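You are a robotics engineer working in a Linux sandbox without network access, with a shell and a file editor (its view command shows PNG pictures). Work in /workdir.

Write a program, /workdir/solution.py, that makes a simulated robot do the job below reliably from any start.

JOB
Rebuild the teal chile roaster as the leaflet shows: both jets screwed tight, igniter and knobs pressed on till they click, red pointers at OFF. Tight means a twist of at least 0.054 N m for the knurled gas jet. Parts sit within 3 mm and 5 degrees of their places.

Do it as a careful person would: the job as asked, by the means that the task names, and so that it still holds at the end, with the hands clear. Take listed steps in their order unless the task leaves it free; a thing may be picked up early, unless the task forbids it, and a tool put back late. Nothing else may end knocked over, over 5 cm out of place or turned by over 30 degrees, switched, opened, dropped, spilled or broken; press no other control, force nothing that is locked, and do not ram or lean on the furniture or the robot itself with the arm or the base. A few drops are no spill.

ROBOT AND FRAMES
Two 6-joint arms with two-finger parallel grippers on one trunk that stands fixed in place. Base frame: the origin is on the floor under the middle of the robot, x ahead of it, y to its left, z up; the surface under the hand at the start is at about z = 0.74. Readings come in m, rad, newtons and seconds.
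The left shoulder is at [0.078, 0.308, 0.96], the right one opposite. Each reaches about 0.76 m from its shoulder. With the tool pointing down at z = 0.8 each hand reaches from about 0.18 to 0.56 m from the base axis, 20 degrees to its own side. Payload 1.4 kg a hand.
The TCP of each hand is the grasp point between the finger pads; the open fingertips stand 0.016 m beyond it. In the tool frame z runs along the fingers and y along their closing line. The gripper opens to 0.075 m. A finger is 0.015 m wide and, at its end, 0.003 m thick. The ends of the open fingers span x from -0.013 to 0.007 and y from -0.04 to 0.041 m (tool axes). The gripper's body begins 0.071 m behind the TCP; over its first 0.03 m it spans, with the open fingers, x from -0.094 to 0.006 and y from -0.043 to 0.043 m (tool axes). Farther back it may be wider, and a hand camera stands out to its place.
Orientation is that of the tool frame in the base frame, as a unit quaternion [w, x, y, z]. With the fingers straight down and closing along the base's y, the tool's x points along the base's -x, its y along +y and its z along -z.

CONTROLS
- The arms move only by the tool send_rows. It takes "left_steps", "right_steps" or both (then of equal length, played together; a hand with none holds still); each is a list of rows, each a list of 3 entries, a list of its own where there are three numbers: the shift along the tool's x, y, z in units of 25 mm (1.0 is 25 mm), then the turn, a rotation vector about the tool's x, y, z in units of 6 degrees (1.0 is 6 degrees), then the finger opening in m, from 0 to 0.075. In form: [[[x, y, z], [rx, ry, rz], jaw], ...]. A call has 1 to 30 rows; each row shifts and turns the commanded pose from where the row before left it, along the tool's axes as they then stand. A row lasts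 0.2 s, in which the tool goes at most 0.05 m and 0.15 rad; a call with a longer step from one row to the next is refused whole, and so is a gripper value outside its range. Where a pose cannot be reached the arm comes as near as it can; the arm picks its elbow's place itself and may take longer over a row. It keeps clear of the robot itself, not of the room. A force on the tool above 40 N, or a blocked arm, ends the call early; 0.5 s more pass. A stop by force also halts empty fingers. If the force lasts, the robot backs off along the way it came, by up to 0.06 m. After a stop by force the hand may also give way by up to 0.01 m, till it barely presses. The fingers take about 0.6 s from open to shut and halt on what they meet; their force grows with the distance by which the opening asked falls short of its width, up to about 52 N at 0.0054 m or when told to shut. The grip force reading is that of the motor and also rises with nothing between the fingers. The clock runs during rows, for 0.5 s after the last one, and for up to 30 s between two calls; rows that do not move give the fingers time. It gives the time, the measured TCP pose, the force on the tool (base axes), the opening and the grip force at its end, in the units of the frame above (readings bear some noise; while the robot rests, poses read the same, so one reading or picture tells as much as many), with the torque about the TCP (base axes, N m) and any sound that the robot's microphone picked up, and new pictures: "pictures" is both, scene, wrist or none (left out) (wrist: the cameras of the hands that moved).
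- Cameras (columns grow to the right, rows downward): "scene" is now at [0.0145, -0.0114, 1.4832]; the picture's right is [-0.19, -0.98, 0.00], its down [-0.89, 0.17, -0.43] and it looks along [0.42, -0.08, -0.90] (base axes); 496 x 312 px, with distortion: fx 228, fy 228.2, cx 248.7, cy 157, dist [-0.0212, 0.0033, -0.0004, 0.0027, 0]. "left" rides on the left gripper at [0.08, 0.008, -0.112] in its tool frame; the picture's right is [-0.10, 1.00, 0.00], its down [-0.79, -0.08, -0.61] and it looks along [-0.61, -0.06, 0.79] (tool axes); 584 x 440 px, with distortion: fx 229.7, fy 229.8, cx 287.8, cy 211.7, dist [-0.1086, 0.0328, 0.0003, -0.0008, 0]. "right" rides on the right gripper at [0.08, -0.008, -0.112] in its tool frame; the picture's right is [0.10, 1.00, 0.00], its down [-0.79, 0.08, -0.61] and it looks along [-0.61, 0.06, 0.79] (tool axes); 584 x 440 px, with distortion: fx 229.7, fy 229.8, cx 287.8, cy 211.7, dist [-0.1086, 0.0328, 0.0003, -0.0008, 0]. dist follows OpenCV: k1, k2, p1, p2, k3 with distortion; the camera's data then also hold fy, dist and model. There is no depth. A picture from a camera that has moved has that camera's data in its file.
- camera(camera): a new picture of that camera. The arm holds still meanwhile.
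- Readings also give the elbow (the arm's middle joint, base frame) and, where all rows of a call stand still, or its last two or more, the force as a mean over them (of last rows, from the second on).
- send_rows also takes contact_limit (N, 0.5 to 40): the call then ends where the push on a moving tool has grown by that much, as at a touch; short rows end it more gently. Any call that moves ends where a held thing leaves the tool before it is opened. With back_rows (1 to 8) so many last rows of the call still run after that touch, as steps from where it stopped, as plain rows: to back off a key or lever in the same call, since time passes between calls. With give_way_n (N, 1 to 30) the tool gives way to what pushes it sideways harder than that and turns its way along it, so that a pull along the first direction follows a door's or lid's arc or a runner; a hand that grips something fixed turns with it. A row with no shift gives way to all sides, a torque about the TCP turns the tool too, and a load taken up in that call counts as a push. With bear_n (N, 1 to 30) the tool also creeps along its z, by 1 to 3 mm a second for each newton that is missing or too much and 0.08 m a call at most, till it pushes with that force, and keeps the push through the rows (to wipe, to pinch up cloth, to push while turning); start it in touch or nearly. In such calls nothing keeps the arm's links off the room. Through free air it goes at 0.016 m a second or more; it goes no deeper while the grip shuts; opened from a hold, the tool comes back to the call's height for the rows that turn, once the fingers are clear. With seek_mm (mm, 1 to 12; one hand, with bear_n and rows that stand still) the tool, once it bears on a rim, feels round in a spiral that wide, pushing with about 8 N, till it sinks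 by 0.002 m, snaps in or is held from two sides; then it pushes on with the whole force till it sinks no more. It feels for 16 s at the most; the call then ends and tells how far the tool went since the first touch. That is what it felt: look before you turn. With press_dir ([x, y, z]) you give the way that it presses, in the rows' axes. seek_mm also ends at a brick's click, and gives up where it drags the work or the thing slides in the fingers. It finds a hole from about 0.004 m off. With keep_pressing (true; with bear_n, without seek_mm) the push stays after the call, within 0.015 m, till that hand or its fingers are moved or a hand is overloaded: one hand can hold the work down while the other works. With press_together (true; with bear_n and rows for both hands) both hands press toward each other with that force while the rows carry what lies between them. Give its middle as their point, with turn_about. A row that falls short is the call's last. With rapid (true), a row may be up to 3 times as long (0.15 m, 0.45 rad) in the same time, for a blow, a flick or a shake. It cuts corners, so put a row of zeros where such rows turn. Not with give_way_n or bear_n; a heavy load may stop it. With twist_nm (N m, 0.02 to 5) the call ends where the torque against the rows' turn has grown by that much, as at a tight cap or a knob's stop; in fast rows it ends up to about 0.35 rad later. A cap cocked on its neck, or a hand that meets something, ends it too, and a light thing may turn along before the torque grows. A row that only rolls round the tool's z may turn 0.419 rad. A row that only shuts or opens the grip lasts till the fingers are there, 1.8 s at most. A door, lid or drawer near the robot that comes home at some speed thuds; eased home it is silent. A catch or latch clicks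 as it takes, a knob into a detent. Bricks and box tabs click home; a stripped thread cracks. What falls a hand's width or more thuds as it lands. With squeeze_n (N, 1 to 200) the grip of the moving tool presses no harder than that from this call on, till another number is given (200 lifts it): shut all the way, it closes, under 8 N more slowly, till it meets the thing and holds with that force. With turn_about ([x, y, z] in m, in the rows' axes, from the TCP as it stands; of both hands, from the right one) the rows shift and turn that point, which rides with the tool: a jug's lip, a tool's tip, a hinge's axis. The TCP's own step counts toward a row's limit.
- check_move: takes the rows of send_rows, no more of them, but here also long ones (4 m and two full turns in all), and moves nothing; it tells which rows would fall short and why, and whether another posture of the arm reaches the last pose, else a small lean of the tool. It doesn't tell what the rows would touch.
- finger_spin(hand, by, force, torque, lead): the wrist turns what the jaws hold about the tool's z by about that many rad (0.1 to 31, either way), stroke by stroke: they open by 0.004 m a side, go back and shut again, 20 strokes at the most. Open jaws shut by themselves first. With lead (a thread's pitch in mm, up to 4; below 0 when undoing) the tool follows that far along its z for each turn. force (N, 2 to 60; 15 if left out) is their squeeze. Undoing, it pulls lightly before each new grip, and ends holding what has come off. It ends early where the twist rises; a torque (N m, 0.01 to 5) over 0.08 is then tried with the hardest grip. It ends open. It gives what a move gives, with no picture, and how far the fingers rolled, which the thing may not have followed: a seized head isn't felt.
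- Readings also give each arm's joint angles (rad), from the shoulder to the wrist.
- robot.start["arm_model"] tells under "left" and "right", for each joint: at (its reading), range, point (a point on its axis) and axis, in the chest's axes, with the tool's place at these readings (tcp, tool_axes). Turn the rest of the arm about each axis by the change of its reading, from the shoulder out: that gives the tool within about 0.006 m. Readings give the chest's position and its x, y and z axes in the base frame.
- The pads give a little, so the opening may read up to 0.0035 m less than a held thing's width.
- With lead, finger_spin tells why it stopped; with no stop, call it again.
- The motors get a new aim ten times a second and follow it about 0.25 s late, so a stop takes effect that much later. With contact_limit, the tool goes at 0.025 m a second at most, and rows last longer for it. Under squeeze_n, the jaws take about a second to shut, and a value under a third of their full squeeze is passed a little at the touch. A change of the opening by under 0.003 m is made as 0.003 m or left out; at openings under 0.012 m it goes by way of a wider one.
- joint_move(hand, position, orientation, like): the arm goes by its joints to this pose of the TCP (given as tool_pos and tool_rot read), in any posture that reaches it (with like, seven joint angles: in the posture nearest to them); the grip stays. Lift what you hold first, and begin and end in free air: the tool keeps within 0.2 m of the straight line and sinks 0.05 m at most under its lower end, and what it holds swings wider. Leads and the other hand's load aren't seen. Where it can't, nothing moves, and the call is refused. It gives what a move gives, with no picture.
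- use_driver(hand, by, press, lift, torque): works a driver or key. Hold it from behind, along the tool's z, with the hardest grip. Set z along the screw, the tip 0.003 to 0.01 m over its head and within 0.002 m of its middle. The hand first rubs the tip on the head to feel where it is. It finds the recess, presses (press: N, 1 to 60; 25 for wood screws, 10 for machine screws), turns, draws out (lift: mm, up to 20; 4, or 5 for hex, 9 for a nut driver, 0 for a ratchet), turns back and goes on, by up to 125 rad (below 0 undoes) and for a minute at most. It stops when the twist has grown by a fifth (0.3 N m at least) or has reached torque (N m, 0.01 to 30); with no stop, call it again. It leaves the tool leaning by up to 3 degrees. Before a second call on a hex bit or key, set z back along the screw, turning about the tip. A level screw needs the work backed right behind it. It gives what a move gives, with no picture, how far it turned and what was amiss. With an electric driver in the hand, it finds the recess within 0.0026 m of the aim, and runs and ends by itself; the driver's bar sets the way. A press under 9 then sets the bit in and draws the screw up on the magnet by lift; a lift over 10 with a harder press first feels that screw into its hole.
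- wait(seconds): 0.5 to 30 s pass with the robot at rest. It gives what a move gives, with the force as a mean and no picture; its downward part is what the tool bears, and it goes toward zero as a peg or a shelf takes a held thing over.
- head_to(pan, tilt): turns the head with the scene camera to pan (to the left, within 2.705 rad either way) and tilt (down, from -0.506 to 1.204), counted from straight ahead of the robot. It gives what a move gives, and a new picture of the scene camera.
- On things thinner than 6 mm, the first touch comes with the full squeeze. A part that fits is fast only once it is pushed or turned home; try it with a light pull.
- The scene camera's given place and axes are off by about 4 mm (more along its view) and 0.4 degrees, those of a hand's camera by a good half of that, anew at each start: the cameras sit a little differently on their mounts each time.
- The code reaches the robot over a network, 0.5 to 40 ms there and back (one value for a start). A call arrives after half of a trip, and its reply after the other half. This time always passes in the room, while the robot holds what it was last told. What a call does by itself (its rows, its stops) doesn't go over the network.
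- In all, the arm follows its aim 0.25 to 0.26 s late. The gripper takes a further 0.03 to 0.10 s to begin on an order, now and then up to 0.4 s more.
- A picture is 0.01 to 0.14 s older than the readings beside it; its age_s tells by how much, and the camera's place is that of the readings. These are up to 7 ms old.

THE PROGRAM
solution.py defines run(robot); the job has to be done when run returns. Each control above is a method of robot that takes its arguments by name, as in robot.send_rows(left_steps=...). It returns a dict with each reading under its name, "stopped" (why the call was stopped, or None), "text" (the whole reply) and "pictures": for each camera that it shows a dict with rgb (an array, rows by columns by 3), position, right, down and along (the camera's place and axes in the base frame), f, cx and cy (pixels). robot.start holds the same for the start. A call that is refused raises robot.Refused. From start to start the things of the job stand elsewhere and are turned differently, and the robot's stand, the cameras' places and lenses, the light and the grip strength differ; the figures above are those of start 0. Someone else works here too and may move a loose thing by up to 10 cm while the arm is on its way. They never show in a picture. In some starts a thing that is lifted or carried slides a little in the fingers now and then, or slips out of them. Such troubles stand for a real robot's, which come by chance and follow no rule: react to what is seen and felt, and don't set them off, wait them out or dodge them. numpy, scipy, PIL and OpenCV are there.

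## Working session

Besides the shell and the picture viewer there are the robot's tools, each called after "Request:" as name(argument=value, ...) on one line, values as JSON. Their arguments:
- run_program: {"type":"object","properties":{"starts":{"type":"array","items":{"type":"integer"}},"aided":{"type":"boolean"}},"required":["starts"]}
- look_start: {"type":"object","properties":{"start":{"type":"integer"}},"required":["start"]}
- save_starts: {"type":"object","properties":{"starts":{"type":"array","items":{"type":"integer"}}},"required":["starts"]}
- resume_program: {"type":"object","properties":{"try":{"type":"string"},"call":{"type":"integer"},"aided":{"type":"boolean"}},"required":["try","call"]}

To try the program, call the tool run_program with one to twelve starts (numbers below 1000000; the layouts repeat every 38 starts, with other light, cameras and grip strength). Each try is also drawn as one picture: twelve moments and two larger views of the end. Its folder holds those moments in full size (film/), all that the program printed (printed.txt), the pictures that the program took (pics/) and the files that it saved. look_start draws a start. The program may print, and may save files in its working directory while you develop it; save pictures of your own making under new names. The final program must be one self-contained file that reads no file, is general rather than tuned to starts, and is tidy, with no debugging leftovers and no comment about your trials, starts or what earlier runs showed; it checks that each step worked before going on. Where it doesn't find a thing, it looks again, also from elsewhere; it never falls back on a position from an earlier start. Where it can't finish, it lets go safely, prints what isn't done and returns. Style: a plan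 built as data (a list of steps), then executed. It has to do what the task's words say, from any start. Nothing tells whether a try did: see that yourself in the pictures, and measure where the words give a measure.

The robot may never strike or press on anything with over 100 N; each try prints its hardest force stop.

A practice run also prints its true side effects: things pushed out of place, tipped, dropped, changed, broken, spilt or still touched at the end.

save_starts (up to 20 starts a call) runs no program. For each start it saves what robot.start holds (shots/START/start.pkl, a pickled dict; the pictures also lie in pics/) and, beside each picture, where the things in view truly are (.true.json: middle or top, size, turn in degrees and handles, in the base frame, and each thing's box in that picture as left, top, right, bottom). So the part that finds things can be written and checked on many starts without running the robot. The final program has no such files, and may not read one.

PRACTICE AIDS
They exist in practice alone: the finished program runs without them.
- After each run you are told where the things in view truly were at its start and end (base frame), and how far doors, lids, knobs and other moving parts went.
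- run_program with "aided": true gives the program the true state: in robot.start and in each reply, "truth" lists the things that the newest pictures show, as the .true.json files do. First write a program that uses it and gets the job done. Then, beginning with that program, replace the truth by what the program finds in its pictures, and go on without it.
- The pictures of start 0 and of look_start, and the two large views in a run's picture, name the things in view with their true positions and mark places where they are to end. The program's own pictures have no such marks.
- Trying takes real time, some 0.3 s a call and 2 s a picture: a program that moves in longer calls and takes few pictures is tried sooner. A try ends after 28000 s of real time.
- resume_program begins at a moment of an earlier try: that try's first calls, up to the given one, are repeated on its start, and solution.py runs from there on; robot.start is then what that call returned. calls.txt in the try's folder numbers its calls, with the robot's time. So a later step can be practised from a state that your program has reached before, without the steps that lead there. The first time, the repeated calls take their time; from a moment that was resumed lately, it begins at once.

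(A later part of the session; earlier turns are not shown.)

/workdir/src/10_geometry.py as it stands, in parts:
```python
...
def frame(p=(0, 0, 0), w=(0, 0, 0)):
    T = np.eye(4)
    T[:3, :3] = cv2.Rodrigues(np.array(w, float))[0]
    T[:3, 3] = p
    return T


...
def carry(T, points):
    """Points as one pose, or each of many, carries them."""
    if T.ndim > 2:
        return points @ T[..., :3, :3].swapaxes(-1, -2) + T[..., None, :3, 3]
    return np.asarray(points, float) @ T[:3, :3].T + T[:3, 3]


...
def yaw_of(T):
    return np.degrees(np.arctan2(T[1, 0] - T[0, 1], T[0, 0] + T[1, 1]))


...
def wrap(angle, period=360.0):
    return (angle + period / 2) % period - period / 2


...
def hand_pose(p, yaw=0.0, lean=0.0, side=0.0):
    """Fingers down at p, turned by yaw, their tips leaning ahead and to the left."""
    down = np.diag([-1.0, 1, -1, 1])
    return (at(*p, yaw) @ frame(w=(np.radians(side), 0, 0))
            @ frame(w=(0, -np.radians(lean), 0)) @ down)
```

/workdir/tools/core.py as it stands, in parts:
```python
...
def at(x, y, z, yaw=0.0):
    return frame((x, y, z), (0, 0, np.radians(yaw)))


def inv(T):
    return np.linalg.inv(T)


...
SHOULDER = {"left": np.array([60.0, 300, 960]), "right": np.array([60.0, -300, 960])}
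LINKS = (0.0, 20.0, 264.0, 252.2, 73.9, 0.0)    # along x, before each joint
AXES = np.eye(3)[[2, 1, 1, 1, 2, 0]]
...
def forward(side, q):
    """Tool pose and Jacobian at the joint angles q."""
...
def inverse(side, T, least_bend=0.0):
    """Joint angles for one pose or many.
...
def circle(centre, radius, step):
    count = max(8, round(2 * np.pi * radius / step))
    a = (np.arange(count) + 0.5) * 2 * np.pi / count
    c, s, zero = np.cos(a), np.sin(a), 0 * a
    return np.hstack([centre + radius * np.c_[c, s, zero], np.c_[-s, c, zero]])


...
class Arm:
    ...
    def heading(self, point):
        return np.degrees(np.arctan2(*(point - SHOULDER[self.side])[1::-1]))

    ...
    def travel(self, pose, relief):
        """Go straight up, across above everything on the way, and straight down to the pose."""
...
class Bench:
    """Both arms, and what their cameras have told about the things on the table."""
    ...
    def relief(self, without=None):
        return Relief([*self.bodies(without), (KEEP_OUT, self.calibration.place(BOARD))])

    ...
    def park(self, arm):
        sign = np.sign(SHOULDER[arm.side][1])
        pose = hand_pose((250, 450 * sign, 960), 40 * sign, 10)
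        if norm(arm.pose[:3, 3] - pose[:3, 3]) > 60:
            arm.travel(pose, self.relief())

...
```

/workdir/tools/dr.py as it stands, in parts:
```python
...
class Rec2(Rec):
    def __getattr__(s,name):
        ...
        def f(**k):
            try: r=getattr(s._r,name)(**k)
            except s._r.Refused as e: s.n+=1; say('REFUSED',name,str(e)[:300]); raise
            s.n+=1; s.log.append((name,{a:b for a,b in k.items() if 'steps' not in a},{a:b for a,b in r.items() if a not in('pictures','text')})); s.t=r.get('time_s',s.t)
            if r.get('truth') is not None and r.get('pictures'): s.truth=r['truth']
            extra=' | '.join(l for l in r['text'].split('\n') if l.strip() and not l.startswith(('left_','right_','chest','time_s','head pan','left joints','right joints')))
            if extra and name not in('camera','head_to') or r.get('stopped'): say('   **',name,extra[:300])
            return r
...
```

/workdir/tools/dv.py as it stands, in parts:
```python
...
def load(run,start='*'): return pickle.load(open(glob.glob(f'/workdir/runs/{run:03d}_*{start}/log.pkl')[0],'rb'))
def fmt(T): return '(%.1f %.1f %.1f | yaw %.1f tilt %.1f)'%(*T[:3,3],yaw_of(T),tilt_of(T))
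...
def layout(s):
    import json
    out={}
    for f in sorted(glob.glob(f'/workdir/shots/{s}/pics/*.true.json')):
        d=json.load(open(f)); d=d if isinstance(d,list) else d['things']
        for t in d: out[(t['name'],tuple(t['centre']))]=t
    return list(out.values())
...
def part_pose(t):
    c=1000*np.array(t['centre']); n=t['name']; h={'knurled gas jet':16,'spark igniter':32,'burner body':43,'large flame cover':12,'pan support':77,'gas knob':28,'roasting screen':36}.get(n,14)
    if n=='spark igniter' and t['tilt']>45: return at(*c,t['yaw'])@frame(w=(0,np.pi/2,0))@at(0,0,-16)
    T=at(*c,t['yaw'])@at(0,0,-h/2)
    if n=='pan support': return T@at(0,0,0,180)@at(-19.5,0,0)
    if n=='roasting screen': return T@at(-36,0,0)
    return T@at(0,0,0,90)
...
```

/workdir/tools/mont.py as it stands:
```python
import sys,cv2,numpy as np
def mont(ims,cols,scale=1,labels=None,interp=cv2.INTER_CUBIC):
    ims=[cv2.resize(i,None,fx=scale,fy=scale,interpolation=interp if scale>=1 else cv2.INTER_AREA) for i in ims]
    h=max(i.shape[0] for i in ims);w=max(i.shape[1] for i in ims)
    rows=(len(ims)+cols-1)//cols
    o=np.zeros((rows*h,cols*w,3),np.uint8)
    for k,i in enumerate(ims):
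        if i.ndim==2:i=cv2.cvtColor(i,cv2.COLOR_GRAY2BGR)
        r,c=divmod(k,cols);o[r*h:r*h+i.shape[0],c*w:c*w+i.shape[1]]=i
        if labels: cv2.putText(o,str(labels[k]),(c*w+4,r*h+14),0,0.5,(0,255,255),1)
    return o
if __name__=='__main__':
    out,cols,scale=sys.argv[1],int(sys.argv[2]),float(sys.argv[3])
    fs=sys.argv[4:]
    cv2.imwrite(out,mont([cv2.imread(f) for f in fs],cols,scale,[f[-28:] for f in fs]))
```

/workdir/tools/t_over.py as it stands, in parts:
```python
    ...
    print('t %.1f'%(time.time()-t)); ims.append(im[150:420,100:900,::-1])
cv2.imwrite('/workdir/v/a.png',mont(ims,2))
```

```bash
cd /workdir; sed -i "s/'left joints','right joints')))/'left joints','right joints','stops so far')))/" tools/dr.py; for f in runs/035*/log.txt; do grep -v "stops so far: [0-9]*$" $f > /tmp/x; cp /tmp/x $f; done; grep -h "screw [0-9]\|TROUBLE\|gripped" runs/035_start12/log.txt | awk '$4>1000 || NR>76' | cut -c1-110| head -40; echo; python tools/lg.py 35 1 2 12 189 | grep -v "sight \(stand\|board\)\|reached" | cut -c1-130
```

```text
#228 t407 screw 1016.00 0.07 0.07 13.00 (0.7 1.5 0.3 | 0.0 0.2 1.2)
#229 t408 screw 1047.00 0.07 0.07 13.00 (0.8 1.1 0.0 | -0.3 0.1 0.9)
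#232 t413 screw 1071.00 0.11 0.07 13.00 (0.7 0.5 -0.1 | -0.4 -0.2 1.2)
#238 t428 screw 1095.00 0.08 0.07 13.00 (-2.5 1.9 0.6 | 0.3 0.7 1.5)
#241 t432 screw 1119.00 0.34 0.07 13.20 (-2.1 2.8 1.5 | -0.0 0.3 3.0)
#244 t435 screw 1143.00 0.46 0.07 11.30 (0.1 6.3 4.3 | 0.6 -0.2 3.9)
#342 t620 screw 961.00 0.01 0.05 13.20 (-1.3 -0.2 0.6 | -0.6 0.1 0.6)
#343 t621 screw 992.00 0.02 0.05 13.20 (-0.3 0.1 0.4 | -0.6 0.3 0.6)
#344 t622 screw 1023.00 0.04 0.05 13.20 (-0.1 0.2 0.3 | -0.6 0.4 0.8)
#347 t626 screw 1047.00 0.12 0.05 13.20 (-1.0 0.9 -1.5 | -0.2 0.3 1.2)
#350 t629 screw 1071.00 0.07 0.05 13.90 (-1.4 2.7 -1.8 | -0.2 0.2 0.9)
#355 t642 screw 1095.00 0.07 0.05 13.90 (-0.6 -1.1 -0.0 | 0.2 0.2 0.8)
#358 t646 screw 1119.00 0.18 0.05 13.20 (-0.9 1.1 1.3 | -0.0 0.0 1.7)
#361 t650 screw 1143.00 -0.05 0.05 13.00 (0.3 3.2 1.3 | 0.6 -0.2 0.4)
#363 t653 TROUBLE the right arm stopped: stopped in row 1 (right hand): the held thing left the tool; the comm
#372 t667 gripped 13.90 13.70 (-0.3 0.2 0.4 | 0.1 -0.0 -0.0)
#381 t684 screw 31.00 -0.00 0.05 13.40 (-2.0 1.1 -0.3 | 0.1 0.2 0.5)
#382 t686 TROUBLE the right arm stopped: stopped in row 4 (right hand): the held thing left the tool; the comm
#394 t707 gripped 13.90 13.70 (-0.2 1.3 1.0 | 0.2 -0.2 -0.1)
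#403 t724 screw 31.00 0.01 0.07 13.40 (-0.9 -0.4 2.1 | -0.2 -0.3 0.4)
#404 t726 TROUBLE the right arm stopped: stopped in row 4 (right hand): the held thing left the tool; the comm
#415 t744 gripped 13.90 13.70 (0.2 0.0 -0.5 | -0.3 0.2 0.1)
#424 t760 screw 31.00 0.01 0.05 13.40 (-1.6 0.8 0.4 | 0.1 -0.0 0.6)
#425 t763 TROUBLE the right arm stopped: stopped in row 4 (right hand): the held thing left the tool; the comm
#435 t779 gripped 13.90 13.70 (0.1 0.2 0.7 | 0.1 -0.2 0.2)
#444 t796 screw 31.00 -0.03 0.05 13.40 (-1.2 1.0 -0.1 | 0.1 -0.1 0.4)
#445 t797 TROUBLE the right arm stopped: stopped in row 4 (right hand): the held thing left the tool; the comm

##### 035_start1
#12 sight roaster s0.76 n397 (1.8 12.8 6.6 | -0.4 -1.8 -0.2) 3.16 | err (1.9 -2.5 0.0 | 0.0 0.0 1.1)
#12 ===== bring_roaster real 24 cpu 4
#16 sight roaster s0.61 n359 (1.4 0.0 1.6 | -0.5 0.6 0.2) 3.42 | err (1.5 1.4 0.0 | 0.0 0.0 0.9)
#21 gripped 17.70 18.80 (-0.4 0.5 -0.3 | -0.1 0.4 -0.2)
#32 drag (463.1 2.0 819.2 | yaw -45.9 tilt 40.2) (7.8 0.1 1.9 | -1.0 -0.9 0.7) 17.00 17.70
#36 sight roaster s0.67 n387 (9.6 7.7 -0.6 | -0.2 0.3 2.0) 4.35 | err (-6.7 -6.0 0.0 | 0.0 0.0 -1.2)
#39 sight roaster s0.70 n339 (-0.8 0.2 -0.2 | 0.0 -0.0 0.0) 0.38 | err (1.1 0.1 0.0 | 0.0 0.0 0.6)
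#43 gripped 17.70 18.80 (0.8 0.1 1.1 | -0.3 -0.2 0.3)
#57 drag (382.4 1.0 821.3 | yaw -45.3 tilt 25.8) (8.5 -0.9 2.0 | -1.1 -1.0 -0.0) 17.00 17.70
#61 sight roaster s0.74 n352 (10.8 6.7 -0.0 | -0.1 0.1 2.2) 4.43 | err (-9.6 -6.0 0.0 | 0.0 0.0 -1.4)
#64 sight roaster s0.76 n334 (-1.4 -0.7 0.4 | 0.1 -0.0 -0.3) 2.38 | err (-0.6 -0.1 0.0 | 0.0 0.0 0.6)
#69 gripped 17.70 18.80 (2.1 -0.1 1.8 | 0.0 -0.3 -0.2)
#83 drag (303.6 -0.3 822.2 | yaw -40.8 tilt 10.9) (8.8 -2.2 2.6 | -1.0 -1.3 -0.6) 17.00 17.70
#87 sight roaster s0.23 n342 (4.1 4.0 2.1 | 1.0 -1.7 4.3) 22.47 | err (-13.1 -7.0 0.0 | 0.0 0.0 -3.6)
#90 sight roaster s0.85 n359 (11.1 7.5 -1.9 | -0.3 0.9 3.2) 11.65 | err (-13.1 -7.0 0.0 | 0.0 0.0 -3.6)
#93 sight roaster s0.74 n316 (-0.1 -0.2 2.1 | -0.1 0.1 -0.1) 4.45 | err (-3.4 -0.7 0.0 | 0.0 0.0 -0.5)
#99 gripped 17.70 18.80 (0.3 0.1 1.8 | 0.0 0.0 0.0)
#105 ** send_rows left hand out of reach, approached as far as the arm can: row 2 (row 2: the arm would meet the robot's body; sho
#113 drag (282.4 -1.5 820.8 | yaw -69.6 tilt 1.6) (14.4 -3.4 2.0 | -1.4 -0.9 -1.5) 17.00 17.70
#117 sight roaster s0.78 n322 (10.6 4.0 -0.0 | -0.2 0.1 0.9) 3.83 | err (-14.3 -3.0 0.0 | 0.0 0.0 -0.5)
#120 sight roaster s0.74 n316 (-0.4 -0.1 0.4 | 0.0 0.0 -0.1) 1.09 | err (-5.0 0.6 0.0 | 0.0 0.0 0.4)
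#127 gripped 17.70 18.80 (0.0 -1.0 1.8 | -0.4 -0.1 0.0)
#132 ** send_rows left hand out of reach, approached as far as the arm can: row 2 (row 2: the arm would meet the robot's body; sho
#141 drag (280.2 -2.1 820.3 | yaw -61.1 tilt 2.9) (12.4 -4.0 1.5 | -1.9 -1.6 -1.0) 17.00 17.70
#145 sight roaster s0.77 n328 (10.1 1.1 0.0 | -0.1 -0.0 -0.1) 2.77 | err (-14.4 -2.2 0.0 | 0.0 0.0 0.4)
#148 sight roaster s0.72 n319 (-1.2 -0.4 0.2 | -0.0 0.1 -0.1) 3.70 | err (-5.4 -1.1 0.0 | 0.0 0.0 0.4)
#155 gripped 17.40 18.80 (1.2 -1.2 2.2 | -0.1 -0.3 -0.8)
#169 drag (279.9 -2.5 820.3 | yaw -58.0 tilt 2.9) (10.9 -4.4 1.2 | -2.2 -1.5 -1.8) 17.00 17.40
#173 sight roaster s0.73 n333 (10.0 1.6 0.5 | -0.1 -0.1 -0.0) 3.10 | err (-15.9 -2.5 0.0 | 0.0 0.0 0.3)
#173 TROUBLE the roaster does not come within reach
#178 sight roaster s0.79 n326 (-0.3 0.0 0.2 | -0.1 0.1 -0.0) 0.68 | err (-6.9 -0.9 0.0 | 0.0 0.0 0.3)
#183 gripped 17.40 18.80 (1.3 -1.6 2.1 | -0.4 -0.3 -0.1)
#186 ** send_rows stops so far: 1 | stopped in row 4 (left hand): the arm was blocked; the commanded pose is now the measured one
#186 TROUBLE the left arm stopped: stopped in row 4 (left hand): the arm was blocked; the commanded pose is now the measured one
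#189 ===== survey_parts real 298 cpu 6
```

```bash
cd /workdir; grep -h "out of reach" runs/035_start1/log.txt runs/035_start12/log.txt | cut -c1-330 | head -4; grep -h "route 10" runs/035*/log.txt | cut -c1-150 | awk 'NR%5==1'; python - <<'E'
import sys; sys.path.insert(0,'tools')
from dv import *
for s in range(38):
    L=layout(s); sup=sorted([part_pose(t) for t in L if t['name']=='pan support'],key=lambda T:T[1,3])
    ig=[t for t in L if t['name']=='spark igniter']; je=[t for t in L if t['name']=='knurled gas jet']
    S=sup[0]@at(0,109,-6); S=at(*S[:2,3],740,wrap(yaw_of(S),180))
    f=lambda t:'%s y%.0f t%.0f'%(carry(inv(S),1000*np.array(t['centre'])),t['yaw'],t['tilt'])
    if not ig or ig[0]['tilt']>5 or any(t['tilt']>5 for t in je): print(s,len(sup),'stand',fmt(S)[:28],'|',[f(t) for t in ig],[t['size'] for t in ig],[f(t) for t in je if t['tilt']>5])
E
```

```text
#105 t165    ** send_rows left hand out of reach, approached as far as the arm can: row 2 (row 2: the arm would meet the robot's body; short by 0.005 m and 0.017 rad)
#132 t203    ** send_rows left hand out of reach, approached as far as the arm can: row 2 (row 2: the arm would meet the robot's body; short by 0.004 m and 0.017 rad)
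#79 t127    ** send_rows right hand out of reach, approached as far as the arm can: row 2 (row 2: the arm would meet the robot's body; short by 0.003 m and 0.017 rad)
#457 t819 route 1028.61 right (440.1 -284.5 746.0 | yaw 94.4 tilt 90.0) (432.5 -259.5 755.7 | yaw -152.3 tilt 35.5) 1.99
#315 t586 route 1051.58 right (485.2 -238.1 746.0 | yaw 55.2 tilt 90.0) (496.9 -221.2 758.5 | yaw 0.0 tilt 0.0) 0.92
#313 t576 route 1067.95 right (376.3 -252.5 746.0 | yaw 49.8 tilt 90.0) (389.5 -236.8 758.5 | yaw 0.0 tilt 0.0) 1.65
1 4 stand (494.5 -296.0 740.0 | yaw 0. | ['[-51.5  32.    6. ] y89 t90'] [[0.012, 0.012, 0.032]] []
3 4 stand (448.6 -402.4 740.0 | yaw 1. | ['[-55.6  58.3   6. ] y-126 t90'] [[0.012, 0.012, 0.032]] []
6 4 stand (445.9 -301.6 740.0 | yaw 4. | [] [] []
9 4 stand (444.5 -296.0 740.0 | yaw -0 | ['[-55.5  57.    6. ] y137 t90'] [[0.012, 0.012, 0.032]] []
10 4 stand (444.5 -296.0 740.0 | yaw 0. | ['[55.5 49.   6. ] y75 t90'] [[0.012, 0.012, 0.032]] []
11 4 stand (444.5 -296.0 740.0 | yaw 0. | ['[-55.5  67.    6. ] y139 t90'] [[0.012, 0.012, 0.032]] []
12 4 stand (444.5 -346.0 740.0 | yaw 0. | ['[52.5 53.   6. ] y75 t90'] [[0.012, 0.012, 0.032]] []
13 4 stand (447.5 -303.0 740.0 | yaw 0. | ['[-55.5  76.    6. ] y-115 t90'] [[0.012, 0.012, 0.032]] []
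17 4 stand (444.5 -246.0 740.0 | yaw 0. | ['[-54.5  24.    6. ] y-113 t90'] [[0.012, 0.012, 0.032]] []
18 4 stand (444.5 -385.0 740.0 | yaw 0. | ['[-55.5  67.    6. ] y-141 t90'] [[0.012, 0.012, 0.032]] []
20 4 stand (494.5 -246.0 740.0 | yaw 0. | ['[-54.5  72.    6. ] y-99 t90'] [[0.012, 0.012, 0.032]] []
21 4 stand (444.5 -346.0 740.0 | yaw 0. | [] [] []
23 3 stand (494.8 -409.2 740.0 | yaw 3. | ['[-57.7  41.2   6. ] y143 t90'] [[0.012, 0.012, 0.032]] []
24 4 stand (448.3 -390.4 740.0 | yaw -2 | ['[-51.2  81.6   6. ] y-110 t90'] [[0.012, 0.012, 0.032]] []
25 4 stand (444.5 -196.0 740.0 | yaw 0. | ['[-54.5  72.    6. ] y-92 t90'] [[0.012, 0.012, 0.032]] []
26 4 stand (494.5 -196.0 740.0 | yaw 0. | ['[-53.5  37.    6. ] y-105 t90'] [[0.012, 0.012, 0.032]] []
27 4 stand (444.5 -246.0 740.0 | yaw 0. | ['[59.5 81.   6. ] y-133 t90'] [[0.012, 0.012, 0.032]] []
29 4 stand (444.5 -296.0 740.0 | yaw 0. | ['[52.5 67.   6. ] y-88 t90'] [[0.012, 0.012, 0.032]] []
31 4 stand (449.2 -299.1 740.0 | yaw -3 | ['[-53.6  44.4   6. ] y-104 t90'] [[0.012, 0.012, 0.032]] []
32 4 stand (444.5 -246.0 740.0 | yaw 0. | ['[52.5 47.   6. ] y-96 t90'] [[0.012, 0.012, 0.032]] []
33 4 stand (447.8 -307.2 740.0 | yaw 3. | ['[56.1 74.3  6. ] y133 t90'] [[0.012, 0.012, 0.032]] []
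34 4 stand (494.5 -346.0 740.0 | yaw -0 | [] [] []
35 4 stand (494.5 -346.0 740.0 | yaw 0. | [] [] []
36 4 stand (444.5 -296.0 740.0 | yaw 0. | [] [] []
```

```bash
cd /workdir; cat > solution.py <<'E'
import sys; sys.path.insert(0,'/workdir/tools')
from dr import *
def run(robot):
    b=Bench(robot); L,R=b.arms; out=[]; rng=np.random.default_rng(1)
    for arm in b.arms: b.park(arm)
    L.travel(hand_pose((330,150,900),-20,5),b.relief()); cur=forward('left',L.command)[0]
    n=0
    while n<700:
        p=(rng.uniform(130,340),rng.uniform(-200,200),rng.uniform(760,960))
        T=hand_pose(p,L.heading(np.array(p)),rng.uniform(-15,35),rng.uniform(-25,25) if n%2 else 0)@at(0,0,0,rng.uniform(-110,110))
        q=inverse('left',T)
        if (np.minimum(q-LOW,HIGH-q)<0.05).any(): continue
        s=inv(cur)@T; n+=1
        try: r=robot.check_move(left_steps=[[(s[:3,3]/25).tolist(),(Rotation.from_matrix(s[:3,:3]).as_rotvec(degrees=True)/6).tolist(),0.04]])['text']
        except robot.Refused as e: r='REF '+str(e)
        out.append((T,q,r))
    pickle.dump(out,open('chk.pkl','wb'))
E
```

```text
(no output)
```

Request:
run_program(starts=[2])

```text
start 2: the program ran to its end; ended at 6 s after 701 calls; force stops 0; side effects: none; picture: runs/036_start2/film.png
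truly, at the start (base frame, m): chile roaster middle [0.573, 0.0, 0.779], turned -90.0 degrees; burner body middle [0.647, 0.221, 0.767], turned -90.0 degrees; large flame ring middle [0.647, 0.367, 0.753], turned -90.0 degrees; large flame cover middle [0.498, 0.365, 0.752], turned -90.0 degrees; small flame ring middle [0.53, 0.183, 0.753], turned -90.0 degrees; small flame cover middle [0.53, 0.255, 0.753], turned -90.0 degrees; pan support middle [0.47, -0.274, 0.784], turned -179.0 degrees; pan support middle [0.471, -0.314, 0.784], turned -179.0 degrees; pan support middle [0.472, -0.354, 0.784], turned -179.0 degrees; pan support middle [0.472, -0.394, 0.784], turned -179.0 degrees; roasting screen middle [0.622, -0.3, 0.758], turned -90.0 degrees; knurled gas jet middle [0.427, -0.175, 0.77], turned -89.0 degrees; knurled gas jet middle [0.473, -0.174, 0.77], turned -89.0 degrees; spark igniter middle [0.45, -0.225, 0.769], turned -89.0 degrees; gas knob middle [0.445, 0.187, 0.76], turned -65.0 degrees; gas knob middle [0.397, 0.273, 0.758], turned -73.0 degrees
truly, at the end (base frame, m): chile roaster middle [0.573, 0.0, 0.779], turned -90.0 degrees; burner body middle [0.647, 0.221, 0.767], turned -90.0 degrees; large flame ring middle [0.647, 0.367, 0.753], turned -90.0 degrees; large flame cover middle [0.498, 0.365, 0.752], turned -90.0 degrees; small flame ring middle [0.53, 0.183, 0.753], turned -90.0 degrees; pan support middle [0.47, -0.274, 0.784], turned -179.0 degrees; pan support middle [0.471, -0.314, 0.784], turned -179.0 degrees; pan support middle [0.472, -0.354, 0.784], turned -179.0 degrees; pan support middle [0.472, -0.394, 0.784], turned -179.0 degrees; roasting screen middle [0.622, -0.3, 0.758], turned -90.0 degrees; knurled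 gas jet middle [0.427, -0.175, 0.77], turned -89.0 degrees; knurled gas jet middle [0.473, -0.174, 0.77], turned -89.0 degrees; spark igniter middle [0.45, -0.225, 0.769], turned -89.0 degrees; gas knob middle [0.445, 0.187, 0.76], turned -65.0 degrees; gas knob middle [0.397, 0.273, 0.758], turned -73.0 degrees; burner board middle [0.56, 0.295, 0.743], turned -90.0 degrees
```

```bash
cd /workdir; python - <<'E'
import sys; sys.path.insert(0,'tools')
from dv import *
import collections,re
O=pickle.load(open(glob.glob('runs/036*/chk.pkl')[0],'rb'))
print(collections.Counter(re.sub(r'[-\d.]+','N',r)[:200] for T,q,r in O).most_common(8))
E
```

```text
[('every row is in reach', 485), ("left hand would fall short: row N (row N: the arm would meet the robot's body; short by N m and N rad; no clear posture reaches the last pose from here)", 141), ("left hand would fall short: row N (row N: the arm would meet the robot's body; short by N m and N rad; no clear posture reaches the last pose from here; it does with the tool turned by [N, N, N] rad a", 74)]
```

```bash
cd /workdir; cat > /tmp/a.py <<'E'
import sys; sys.path.insert(0,'/workdir/tools')
from dv import *
import re
O=pickle.load(open(glob.glob('/workdir/runs/036*/chk.pkl')[0],'rb'))
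bad=np.array(['short' in r for T,q,r in O]); Ts=np.array([T for T,q,r in O]); Q=np.array([q for T,q,r in O])
def chain(q):
    T=frame(SHOULDER['left']); P=[]
    for link,axis,a in zip(LINKS,AXES,q): T=T@frame((link,0,0),axis*a); P.append(T[:3,3])
    return P
C=np.array([chain(q) for q in Q])
im=np.full((900,1500,3),255,np.uint8)
def plot(k,X,Y,name):
    ox,oy=(k%3)*500,(k//3)*450
    for x,y,b in zip(X,Y,bad):
        cv2.circle(im,(int(ox+30+440*(x-X.min())/np.ptp(X)),int(oy+420-390*(y-Y.min())/np.ptp(Y))),3,(0,0,255) if b else (0,160,0),-1)
    cv2.putText(im,'%s x %.2f..%.2f y %.2f..%.2f'%(name,X.min(),X.max(),Y.min(),Y.max()),(ox+5,oy+15),0,.45,(0,0,0))
plot(0,Ts[:,1,3],Ts[:,0,3],'tcp y,x'); plot(1,C[:,3,1],C[:,3,0],'J4 y,x'); plot(2,C[:,4,1],C[:,4,0],'J5 y,x'); plot(3,Q[:,0],Q[:,1],'q0,q1'); plot(4,Q[:,0],Q[:,2],'q0 q2'); plot(5,C[:,2,1],C[:,2,0],'elbow y,x')
cv2.imwrite('/workdir/v/a.png',im)
E
python /tmp/a.py
```

```text
(no output)
```

View /workdir/v/a.png

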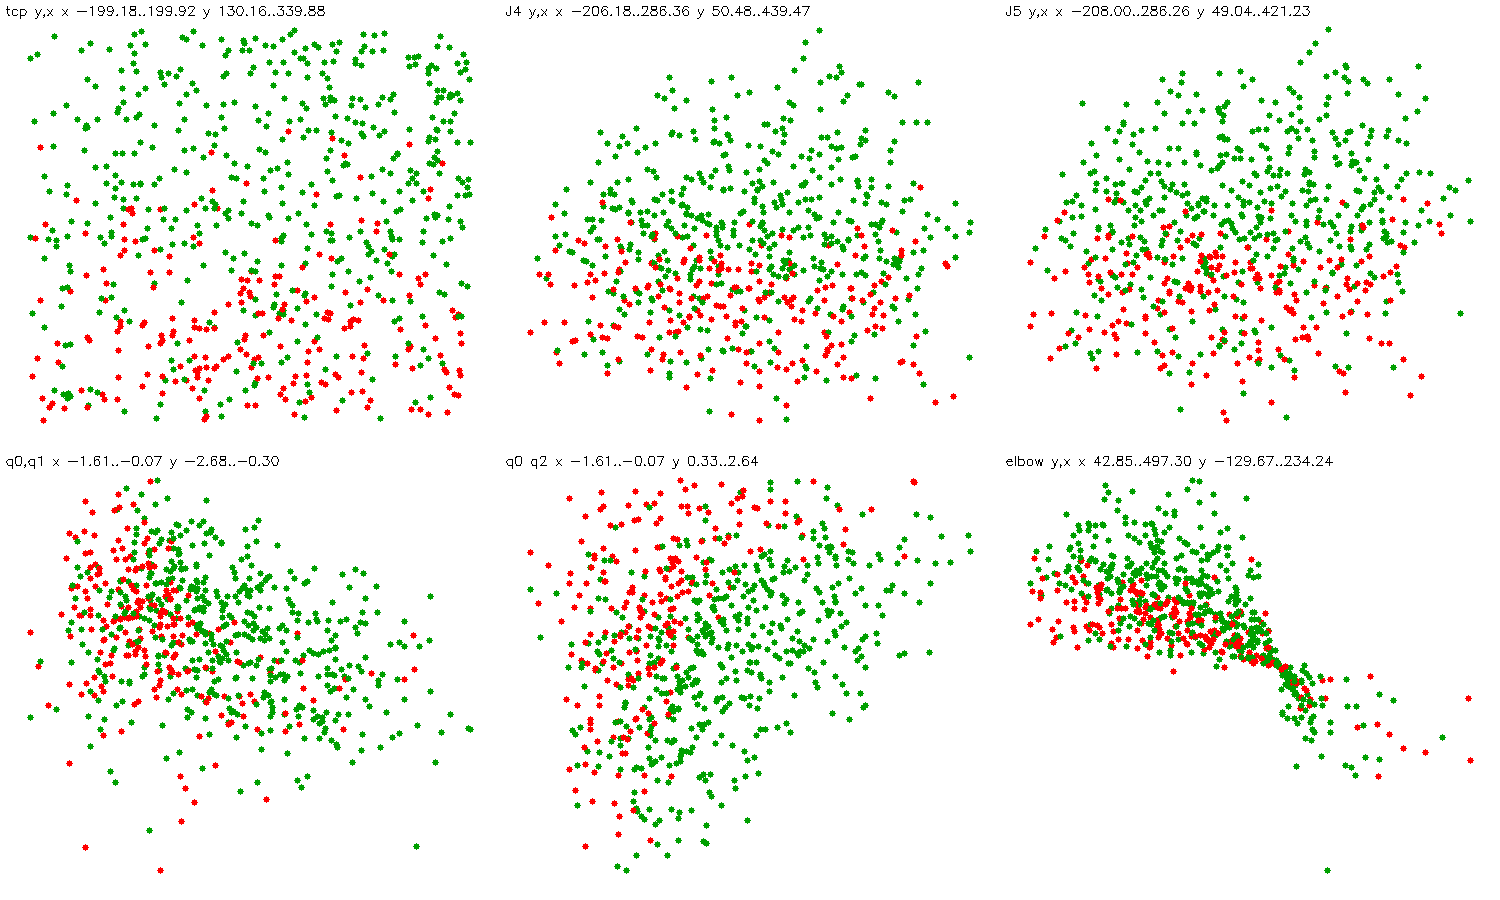

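```bash
cd /workdir; wc -l src/*; ls tools; cat src/00* src/05* src/10* src/20* src/30*
```

```text
    4 src/05_dev.py
   84 src/10_geometry.py
   45 src/20_arm.py
  174 src/30_solids.py
  196 src/40_vision.py
   80 src/50_roaster.py
   56 src/51_hand.py
   85 src/52_models.py
  124 src/54_parts.py
   87 src/60_calibration.py
  164 src/70_arm.py
  300 src/80_bench.py
   85 src/82_route.py
  279 src/84_skills.py
   31 src/90_plan.py
   79 src/95_run.py
 1873 total
__pycache__
b32_1.pkl
b32_11.pkl
b32_12.pkl
b32_17.pkl
b32_4.pkl
b32_6.pkl
b32_7.pkl
b32_9.pkl
build.py
bundle.py
bundle2.py
core.py
d32.pkl
dev.py
dims.py
dr.py
dv.py
ed.py
eng.py
err1.py
err2.py
fake.py
fing.py
geo1.pkl
geo1.py
geo2.pkl
geo2.py
hier.py
lg.py
mkset.py
mont.py
pr.sh
set32.pkl
sw33_1.pkl
sw33_6.pkl
sweep.py
t_det.py
t_insp.py
t_over.py
vis.py
def note(*a, **k):
    pass


import itertools
from dataclasses import dataclass
from functools import cache, cached_property

import cv2
import numpy as np
from scipy.linalg import block_diag
from scipy.spatial import ConvexHull
from scipy.spatial.transform import Rotation


class Trouble(Exception):
    """A step did not work out."""


class Unseen(Trouble):
    """A thing is out of view."""


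# ---------------------------------------------------------------- geometry
# Lengths are in mm, poses are 4 x 4 matrices, and a twist is a shift and a
# rotation vector in base axes, taken about the pose's own origin.

def frame(p=(0, 0, 0), w=(0, 0, 0)):
    T = np.eye(4)
    T[:3, :3] = cv2.Rodrigues(np.array(w, float))[0]
    T[:3, 3] = p
    return T


def at(x, y, z, yaw=0.0):
    return frame((x, y, z), (0, 0, np.radians(yaw)))


def inv(T):
    return np.linalg.inv(T)


def carry(T, points):
    """Points as one pose, or each of many, carries them."""
    if T.ndim > 2:
        return points @ T[..., :3, :3].swapaxes(-1, -2) + T[..., None, :3, 3]
    return np.asarray(points, float) @ T[:3, :3].T + T[:3, 3]


def twist(A, B):
    """The twist that takes pose B to pose A."""
    turn = Rotation.from_matrix(A[:3, :3] @ B[:3, :3].T).as_rotvec()
    return np.r_[A[:3, 3] - B[:3, 3], turn]


def nudge(T, d):
    out = frame(w=d[3:]) @ T
    out[..., :3, 3] = T[..., :3, 3] + d[:3]
    return out


def raised(T, height):
    return at(0, 0, height) @ T


def yaw_of(T):
    return np.degrees(np.arctan2(T[1, 0] - T[0, 1], T[0, 0] + T[1, 1]))


def tilt_of(T):
    return np.degrees(np.arccos(np.clip(abs(T[..., 2, 2]), 0, 1)))


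def wrap(angle, period=360.0):
    return (angle + period / 2) % period - period / 2


def norm(v):
    return np.linalg.norm(v, axis=-1)


def hand_pose(p, yaw=0.0, lean=0.0, side=0.0):
    """Fingers down at p, turned by yaw, their tips leaning ahead and to the left."""
    down = np.diag([-1.0, 1, -1, 1])
    return (at(*p, yaw) @ frame(w=(np.radians(side), 0, 0))
            @ frame(w=(0, -np.radians(lean), 0)) @ down)


# -------------------------------------------------------------- kinematics

SHOULDER = {"left": np.array([60.0, 300, 960]), "right": np.array([60.0, -300, 960])}
LINKS = (0.0, 20.0, 264.0, 252.2, 73.9, 0.0)    # along x, before each joint
AXES = np.eye(3)[[2, 1, 1, 1, 2, 0]]
FLANGE = frame((166.4, 0, -44), (0, np.pi / 2, 0))
LOW = np.array([-2.0, -3.0, 0.25, -1.29, -1.5, -2.05])
HIGH = np.array([2.0, 0.45, 2.7, 1.77, 1.5, 2.05])
STIFFNESS = np.array([80e3, 80e3, 80e3, 10e3, 10e3, 10e3])    # N mm / rad


def forward(side, q):
    """Tool pose and Jacobian at the joint angles q."""
    T = frame(SHOULDER[side])
    points, axes = [], []
    for link, axis, angle in zip(LINKS, AXES, q):
        T = T @ frame((link, 0, 0), axis * angle)
        points.append(T[:3, 3])
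        axes.append(T[:3, :3] @ axis)
    T = T @ FLANGE
    return T, np.vstack([np.cross(axes, T[:3, 3] - points).T, np.transpose(axes)])


def inverse(side, T, least_bend=0.0):
    """Joint angles for one pose or many.

    A pose that would stretch the elbow beyond least_bend is drawn in toward
    the shoulder at the same height."""
    x, z = T[..., :3, 0], T[..., :3, 2]
    w = T[..., :3, 3] - FLANGE[0, 3] * z + FLANGE[2, 3] * x - SHOULDER[side]
    swing = np.arctan2(w[..., 1], w[..., 0])
    out = np.stack([np.cos(swing), np.sin(swing), 0 * swing], -1)
    down = np.arctan2(-z[..., 2], (z * out).sum(-1))
    aside = np.arcsin(np.clip(np.cross(out, z)[..., 2], -1, 1))
    k = np.sin(down)[..., None] * out + np.cos(down)[..., None] * [0, 0, 1]
    roll = np.arctan2((x * np.cross(k, z)).sum(-1), -(x * k).sum(-1))
    a, b = LINKS[2:4]
    r = norm(w[..., :2]) - LINKS[1] - LINKS[4] * np.cos(down)
    h = w[..., 2] + LINKS[4] * np.sin(down)
    r = np.minimum(r, np.sqrt(np.maximum(a * a + b * b + 2 * a * b * np.cos(least_bend) - h * h, 1)))
    bend = np.arccos(np.clip((r * r + h * h - a * a - b * b) / (2 * a * b), -1, 1))
    lift = -np.arctan2(h, r) - np.arctan2(b * np.sin(bend), a + b * np.cos(bend))
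    return np.stack([swing, lift, bend, down - lift - bend, aside, roll], -1)


# ------------------------------------------------------------------ solids
# A shape is a list of tubes and convex hulls, and a body is a shape and its pose.
# Each solid gives its edges as rows of (point, tangent), points on its surface
# and in its core, its footprint, and the distance at which rays enter it.

def segment(a, b, step):
    a, b = np.array(a, float), np.array(b, float)
    count = max(1, round(norm(b - a) / step))
    share = (np.arange(count)[:, None] + 0.5) / count
    return np.hstack([a + share * (b - a), np.tile((b - a) / norm(b - a), (count, 1))])


def circle(centre, radius, step):
    count = max(8, round(2 * np.pi * radius / step))
    a = (np.arange(count) + 0.5) * 2 * np.pi / count
    c, s, zero = np.cos(a), np.sin(a), 0 * a
    return np.hstack([centre + radius * np.c_[c, s, zero], np.c_[-s, c, zero]])


def outline(corners, step):
    return np.vstack([segment(a, b, step) for a, b in zip(corners, np.roll(corners, -1, 0))])


def carry_edges(T, edges):
    return np.hstack([carry(T, edges[:, :3]), edges[:, 3:6] @ T[:3, :3].T, edges[:, 6:]])


def shadow(points):
    return points[ConvexHull(points[:, :2]).vertices]


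class Tube:
    def __init__(self, colour, outer, z0, z1, inner=0.0, pose=np.eye(4)):
        self.colour, self.outer, self.inner = colour, outer, inner
        self.z0, self.z1, self.pose, self.back = z0, z1, pose, inv(pose)

    def rims(self, step):
        return [circle((0, 0, z), r, step) for r in (self.outer, self.inner) if r
                for z in (self.z0, self.z1)]

    def points(self, step):
        return carry(self.pose, np.vstack(self.rims(step))[:, :3])

    def core(self):
        radius = (self.outer + self.inner) / 2
        heights = np.interp([0.25, 0.5, 0.75], (0, 1), (self.z0, self.z1))
        return carry(self.pose, np.vstack([circle((0, 0, z), radius, 10) for z in heights])[:, :3])

    def footprint(self, pose):
        """The outline from above, and that of the hole if there is one."""
        rims = [carry(pose @ self.pose, rim[:, :3]) for rim in self.rims(3)]
        return [shadow(np.vstack(rims[:2]))] + rims[3:]

    def edges(self, eye, step):
        eye = carry(self.back, eye)
        edges = self.rims(step)
        if norm(eye[:2]) > self.outer:
            half = np.arccos(self.outer / norm(eye[:2]))
            for a in np.arctan2(eye[1], eye[0]) + np.array([half, -half]):
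                x, y = self.outer * np.cos(a), self.outer * np.sin(a)
                edges.append(segment((x, y, self.z0), (x, y, self.z1), step))
        return carry_edges(self.pose, np.vstack(edges))

    def entry(self, eye, rays):
        o, d = carry(self.back, eye), rays @ self.back[:3, :3].T + 1e-9
        a, b = (d[:, :2] ** 2).sum(1), d[:, :2] @ o[:2]

        def within(radius):
            half = np.sqrt(np.maximum(b * b - a * (o[:2] @ o[:2] - radius ** 2), 0))
            return (-b - half) / a, (-b + half) / a

        t0, t1 = (self.z0 - o[2]) / d[:, 2], (self.z1 - o[2]) / d[:, 2]
        enter, leave = within(self.outer)
        enter = np.maximum(enter, np.minimum(t0, t1))
        leave = np.minimum(leave, np.maximum(t0, t1))
        bore_in, bore_out = within(self.inner)
        enter = np.where((enter > bore_in) & (enter < bore_out), bore_out, enter)
        return np.where((enter < leave) & (enter > 0), enter, np.inf)


class Hull:
    def __init__(self, colour, corners):
        self.colour = colour
        hull = ConvexHull(corners)
        self.planes = np.unique(hull.equations.round(6), axis=0)
        self.creases = [hull.points[np.delete(face, k)]
                        for i, face in enumerate(hull.simplices)
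                        for k, j in enumerate(hull.neighbors[i])
                        if i < j and hull.equations[i, :3] @ hull.equations[j, :3] < 0.999]
        self.corners = hull.points[hull.vertices]

    def points(self, step):
        lines = [segment(a, b, step)[:, :3] for a, b in itertools.combinations(self.corners, 2)
                 if (self.planes @ np.r_[(a + b) / 2, 1]).max() > -0.01]
        points = np.vstack([self.corners, *lines])
        _, kept = np.unique((points / step).round(), axis=0, return_index=True)
        return np.vstack([self.corners, points[kept]])

    def core(self):
        middle = self.corners.mean(0)
        points = self.points(np.ptp(self.corners, axis=0).max() / 4) - middle
        return np.vstack([middle + 0.4 * points[::2], middle + 0.85 * points])

    def footprint(self, pose):
        return [shadow(carry(pose, self.corners))]

    def edges(self, eye, step):
        return np.vstack([segment(a, b, step) for a, b in self.creases])

    def entry(self, eye, rays):
        rate = rays @ self.planes[:, :3].T + 1e-12
        t = -(self.planes[:, :3] @ eye + self.planes[:, 3]) / rate
        enter = np.where(rate < 0, t, -np.inf).max(1)
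        leave = np.where(rate > 0, t, np.inf).min(1)
        return np.where((enter < leave) & (enter > 0), enter, np.inf)


def box(colour, xs, ys, zs, pose=np.eye(4)):
    return Hull(colour, carry(pose, list(itertools.product(xs, ys, zs))))


def points_on(shape, step):
    return np.vstack([solid.points(step) for solid in shape])


def cast(bodies, eye, rays):
    """Distance and colour of what each ray meets first among these bodies."""
    depth, colour = np.full(len(rays), np.inf), np.full(len(rays), NOTHING)
    for shape, pose in bodies:
        origin, local = carry(inv(pose), eye), rays @ pose[:3, :3]
        for solid in shape:
            t = solid.entry(origin, local)
            colour[t < depth] = solid.colour
            depth = np.minimum(depth, t)
    return depth, colour


def paint(image, outlines, value, corner, step=1.0):
    """Fill a footprint in an image whose rows run along x and columns along y."""
    cells = [((points[:, :2] - corner) / step * 16)[:, ::-1].round().astype(np.int32)
             for points in outlines]
    return cv2.fillPoly(image, cells, value, shift=4)


TABLE = 740.0


class Relief:
    """The height of everything known, on a grid of one mm."""

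    CORNER, SIZE = np.array([0, -800]), np.array([1000, 1600])

    def __init__(self, bodies):
        self.maps = {0: np.full(self.SIZE, TABLE, np.float32)}
        layers = [(carry(pose, solid.points(30))[:, 2].max(), solid.footprint(pose))
                  for shape, pose in bodies for solid in shape]
        for top, outlines in sorted(layers, key=lambda layer: layer[0]):
            paint(self.maps[0], outlines, max(TABLE, top), self.CORNER)

    def height(self, points, margin=0):
        """The greatest height within a margin around each point."""
        if margin not in self.maps:
            kernel = cv2.getStructuringElement(cv2.MORPH_ELLIPSE if margin < 10 else cv2.MORPH_RECT,
                                               (2 * margin + 1,) * 2)
            self.maps[margin] = cv2.dilate(self.maps[0], kernel)
        cells = np.clip(points[..., :2] - self.CORNER + 0.5, 0, self.SIZE - 1).astype(int)
        return self.maps[margin][cells[..., 0], cells[..., 1]]

    def clearance(self, poses, points, margin):
        """By how much the points stay above everything, at one pose or at each of many."""
        points = carry(poses, points)
        return (points[..., 2] - self.height(points, margin)).min(-1)

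cat: 'src/00*': No such file or directory
```

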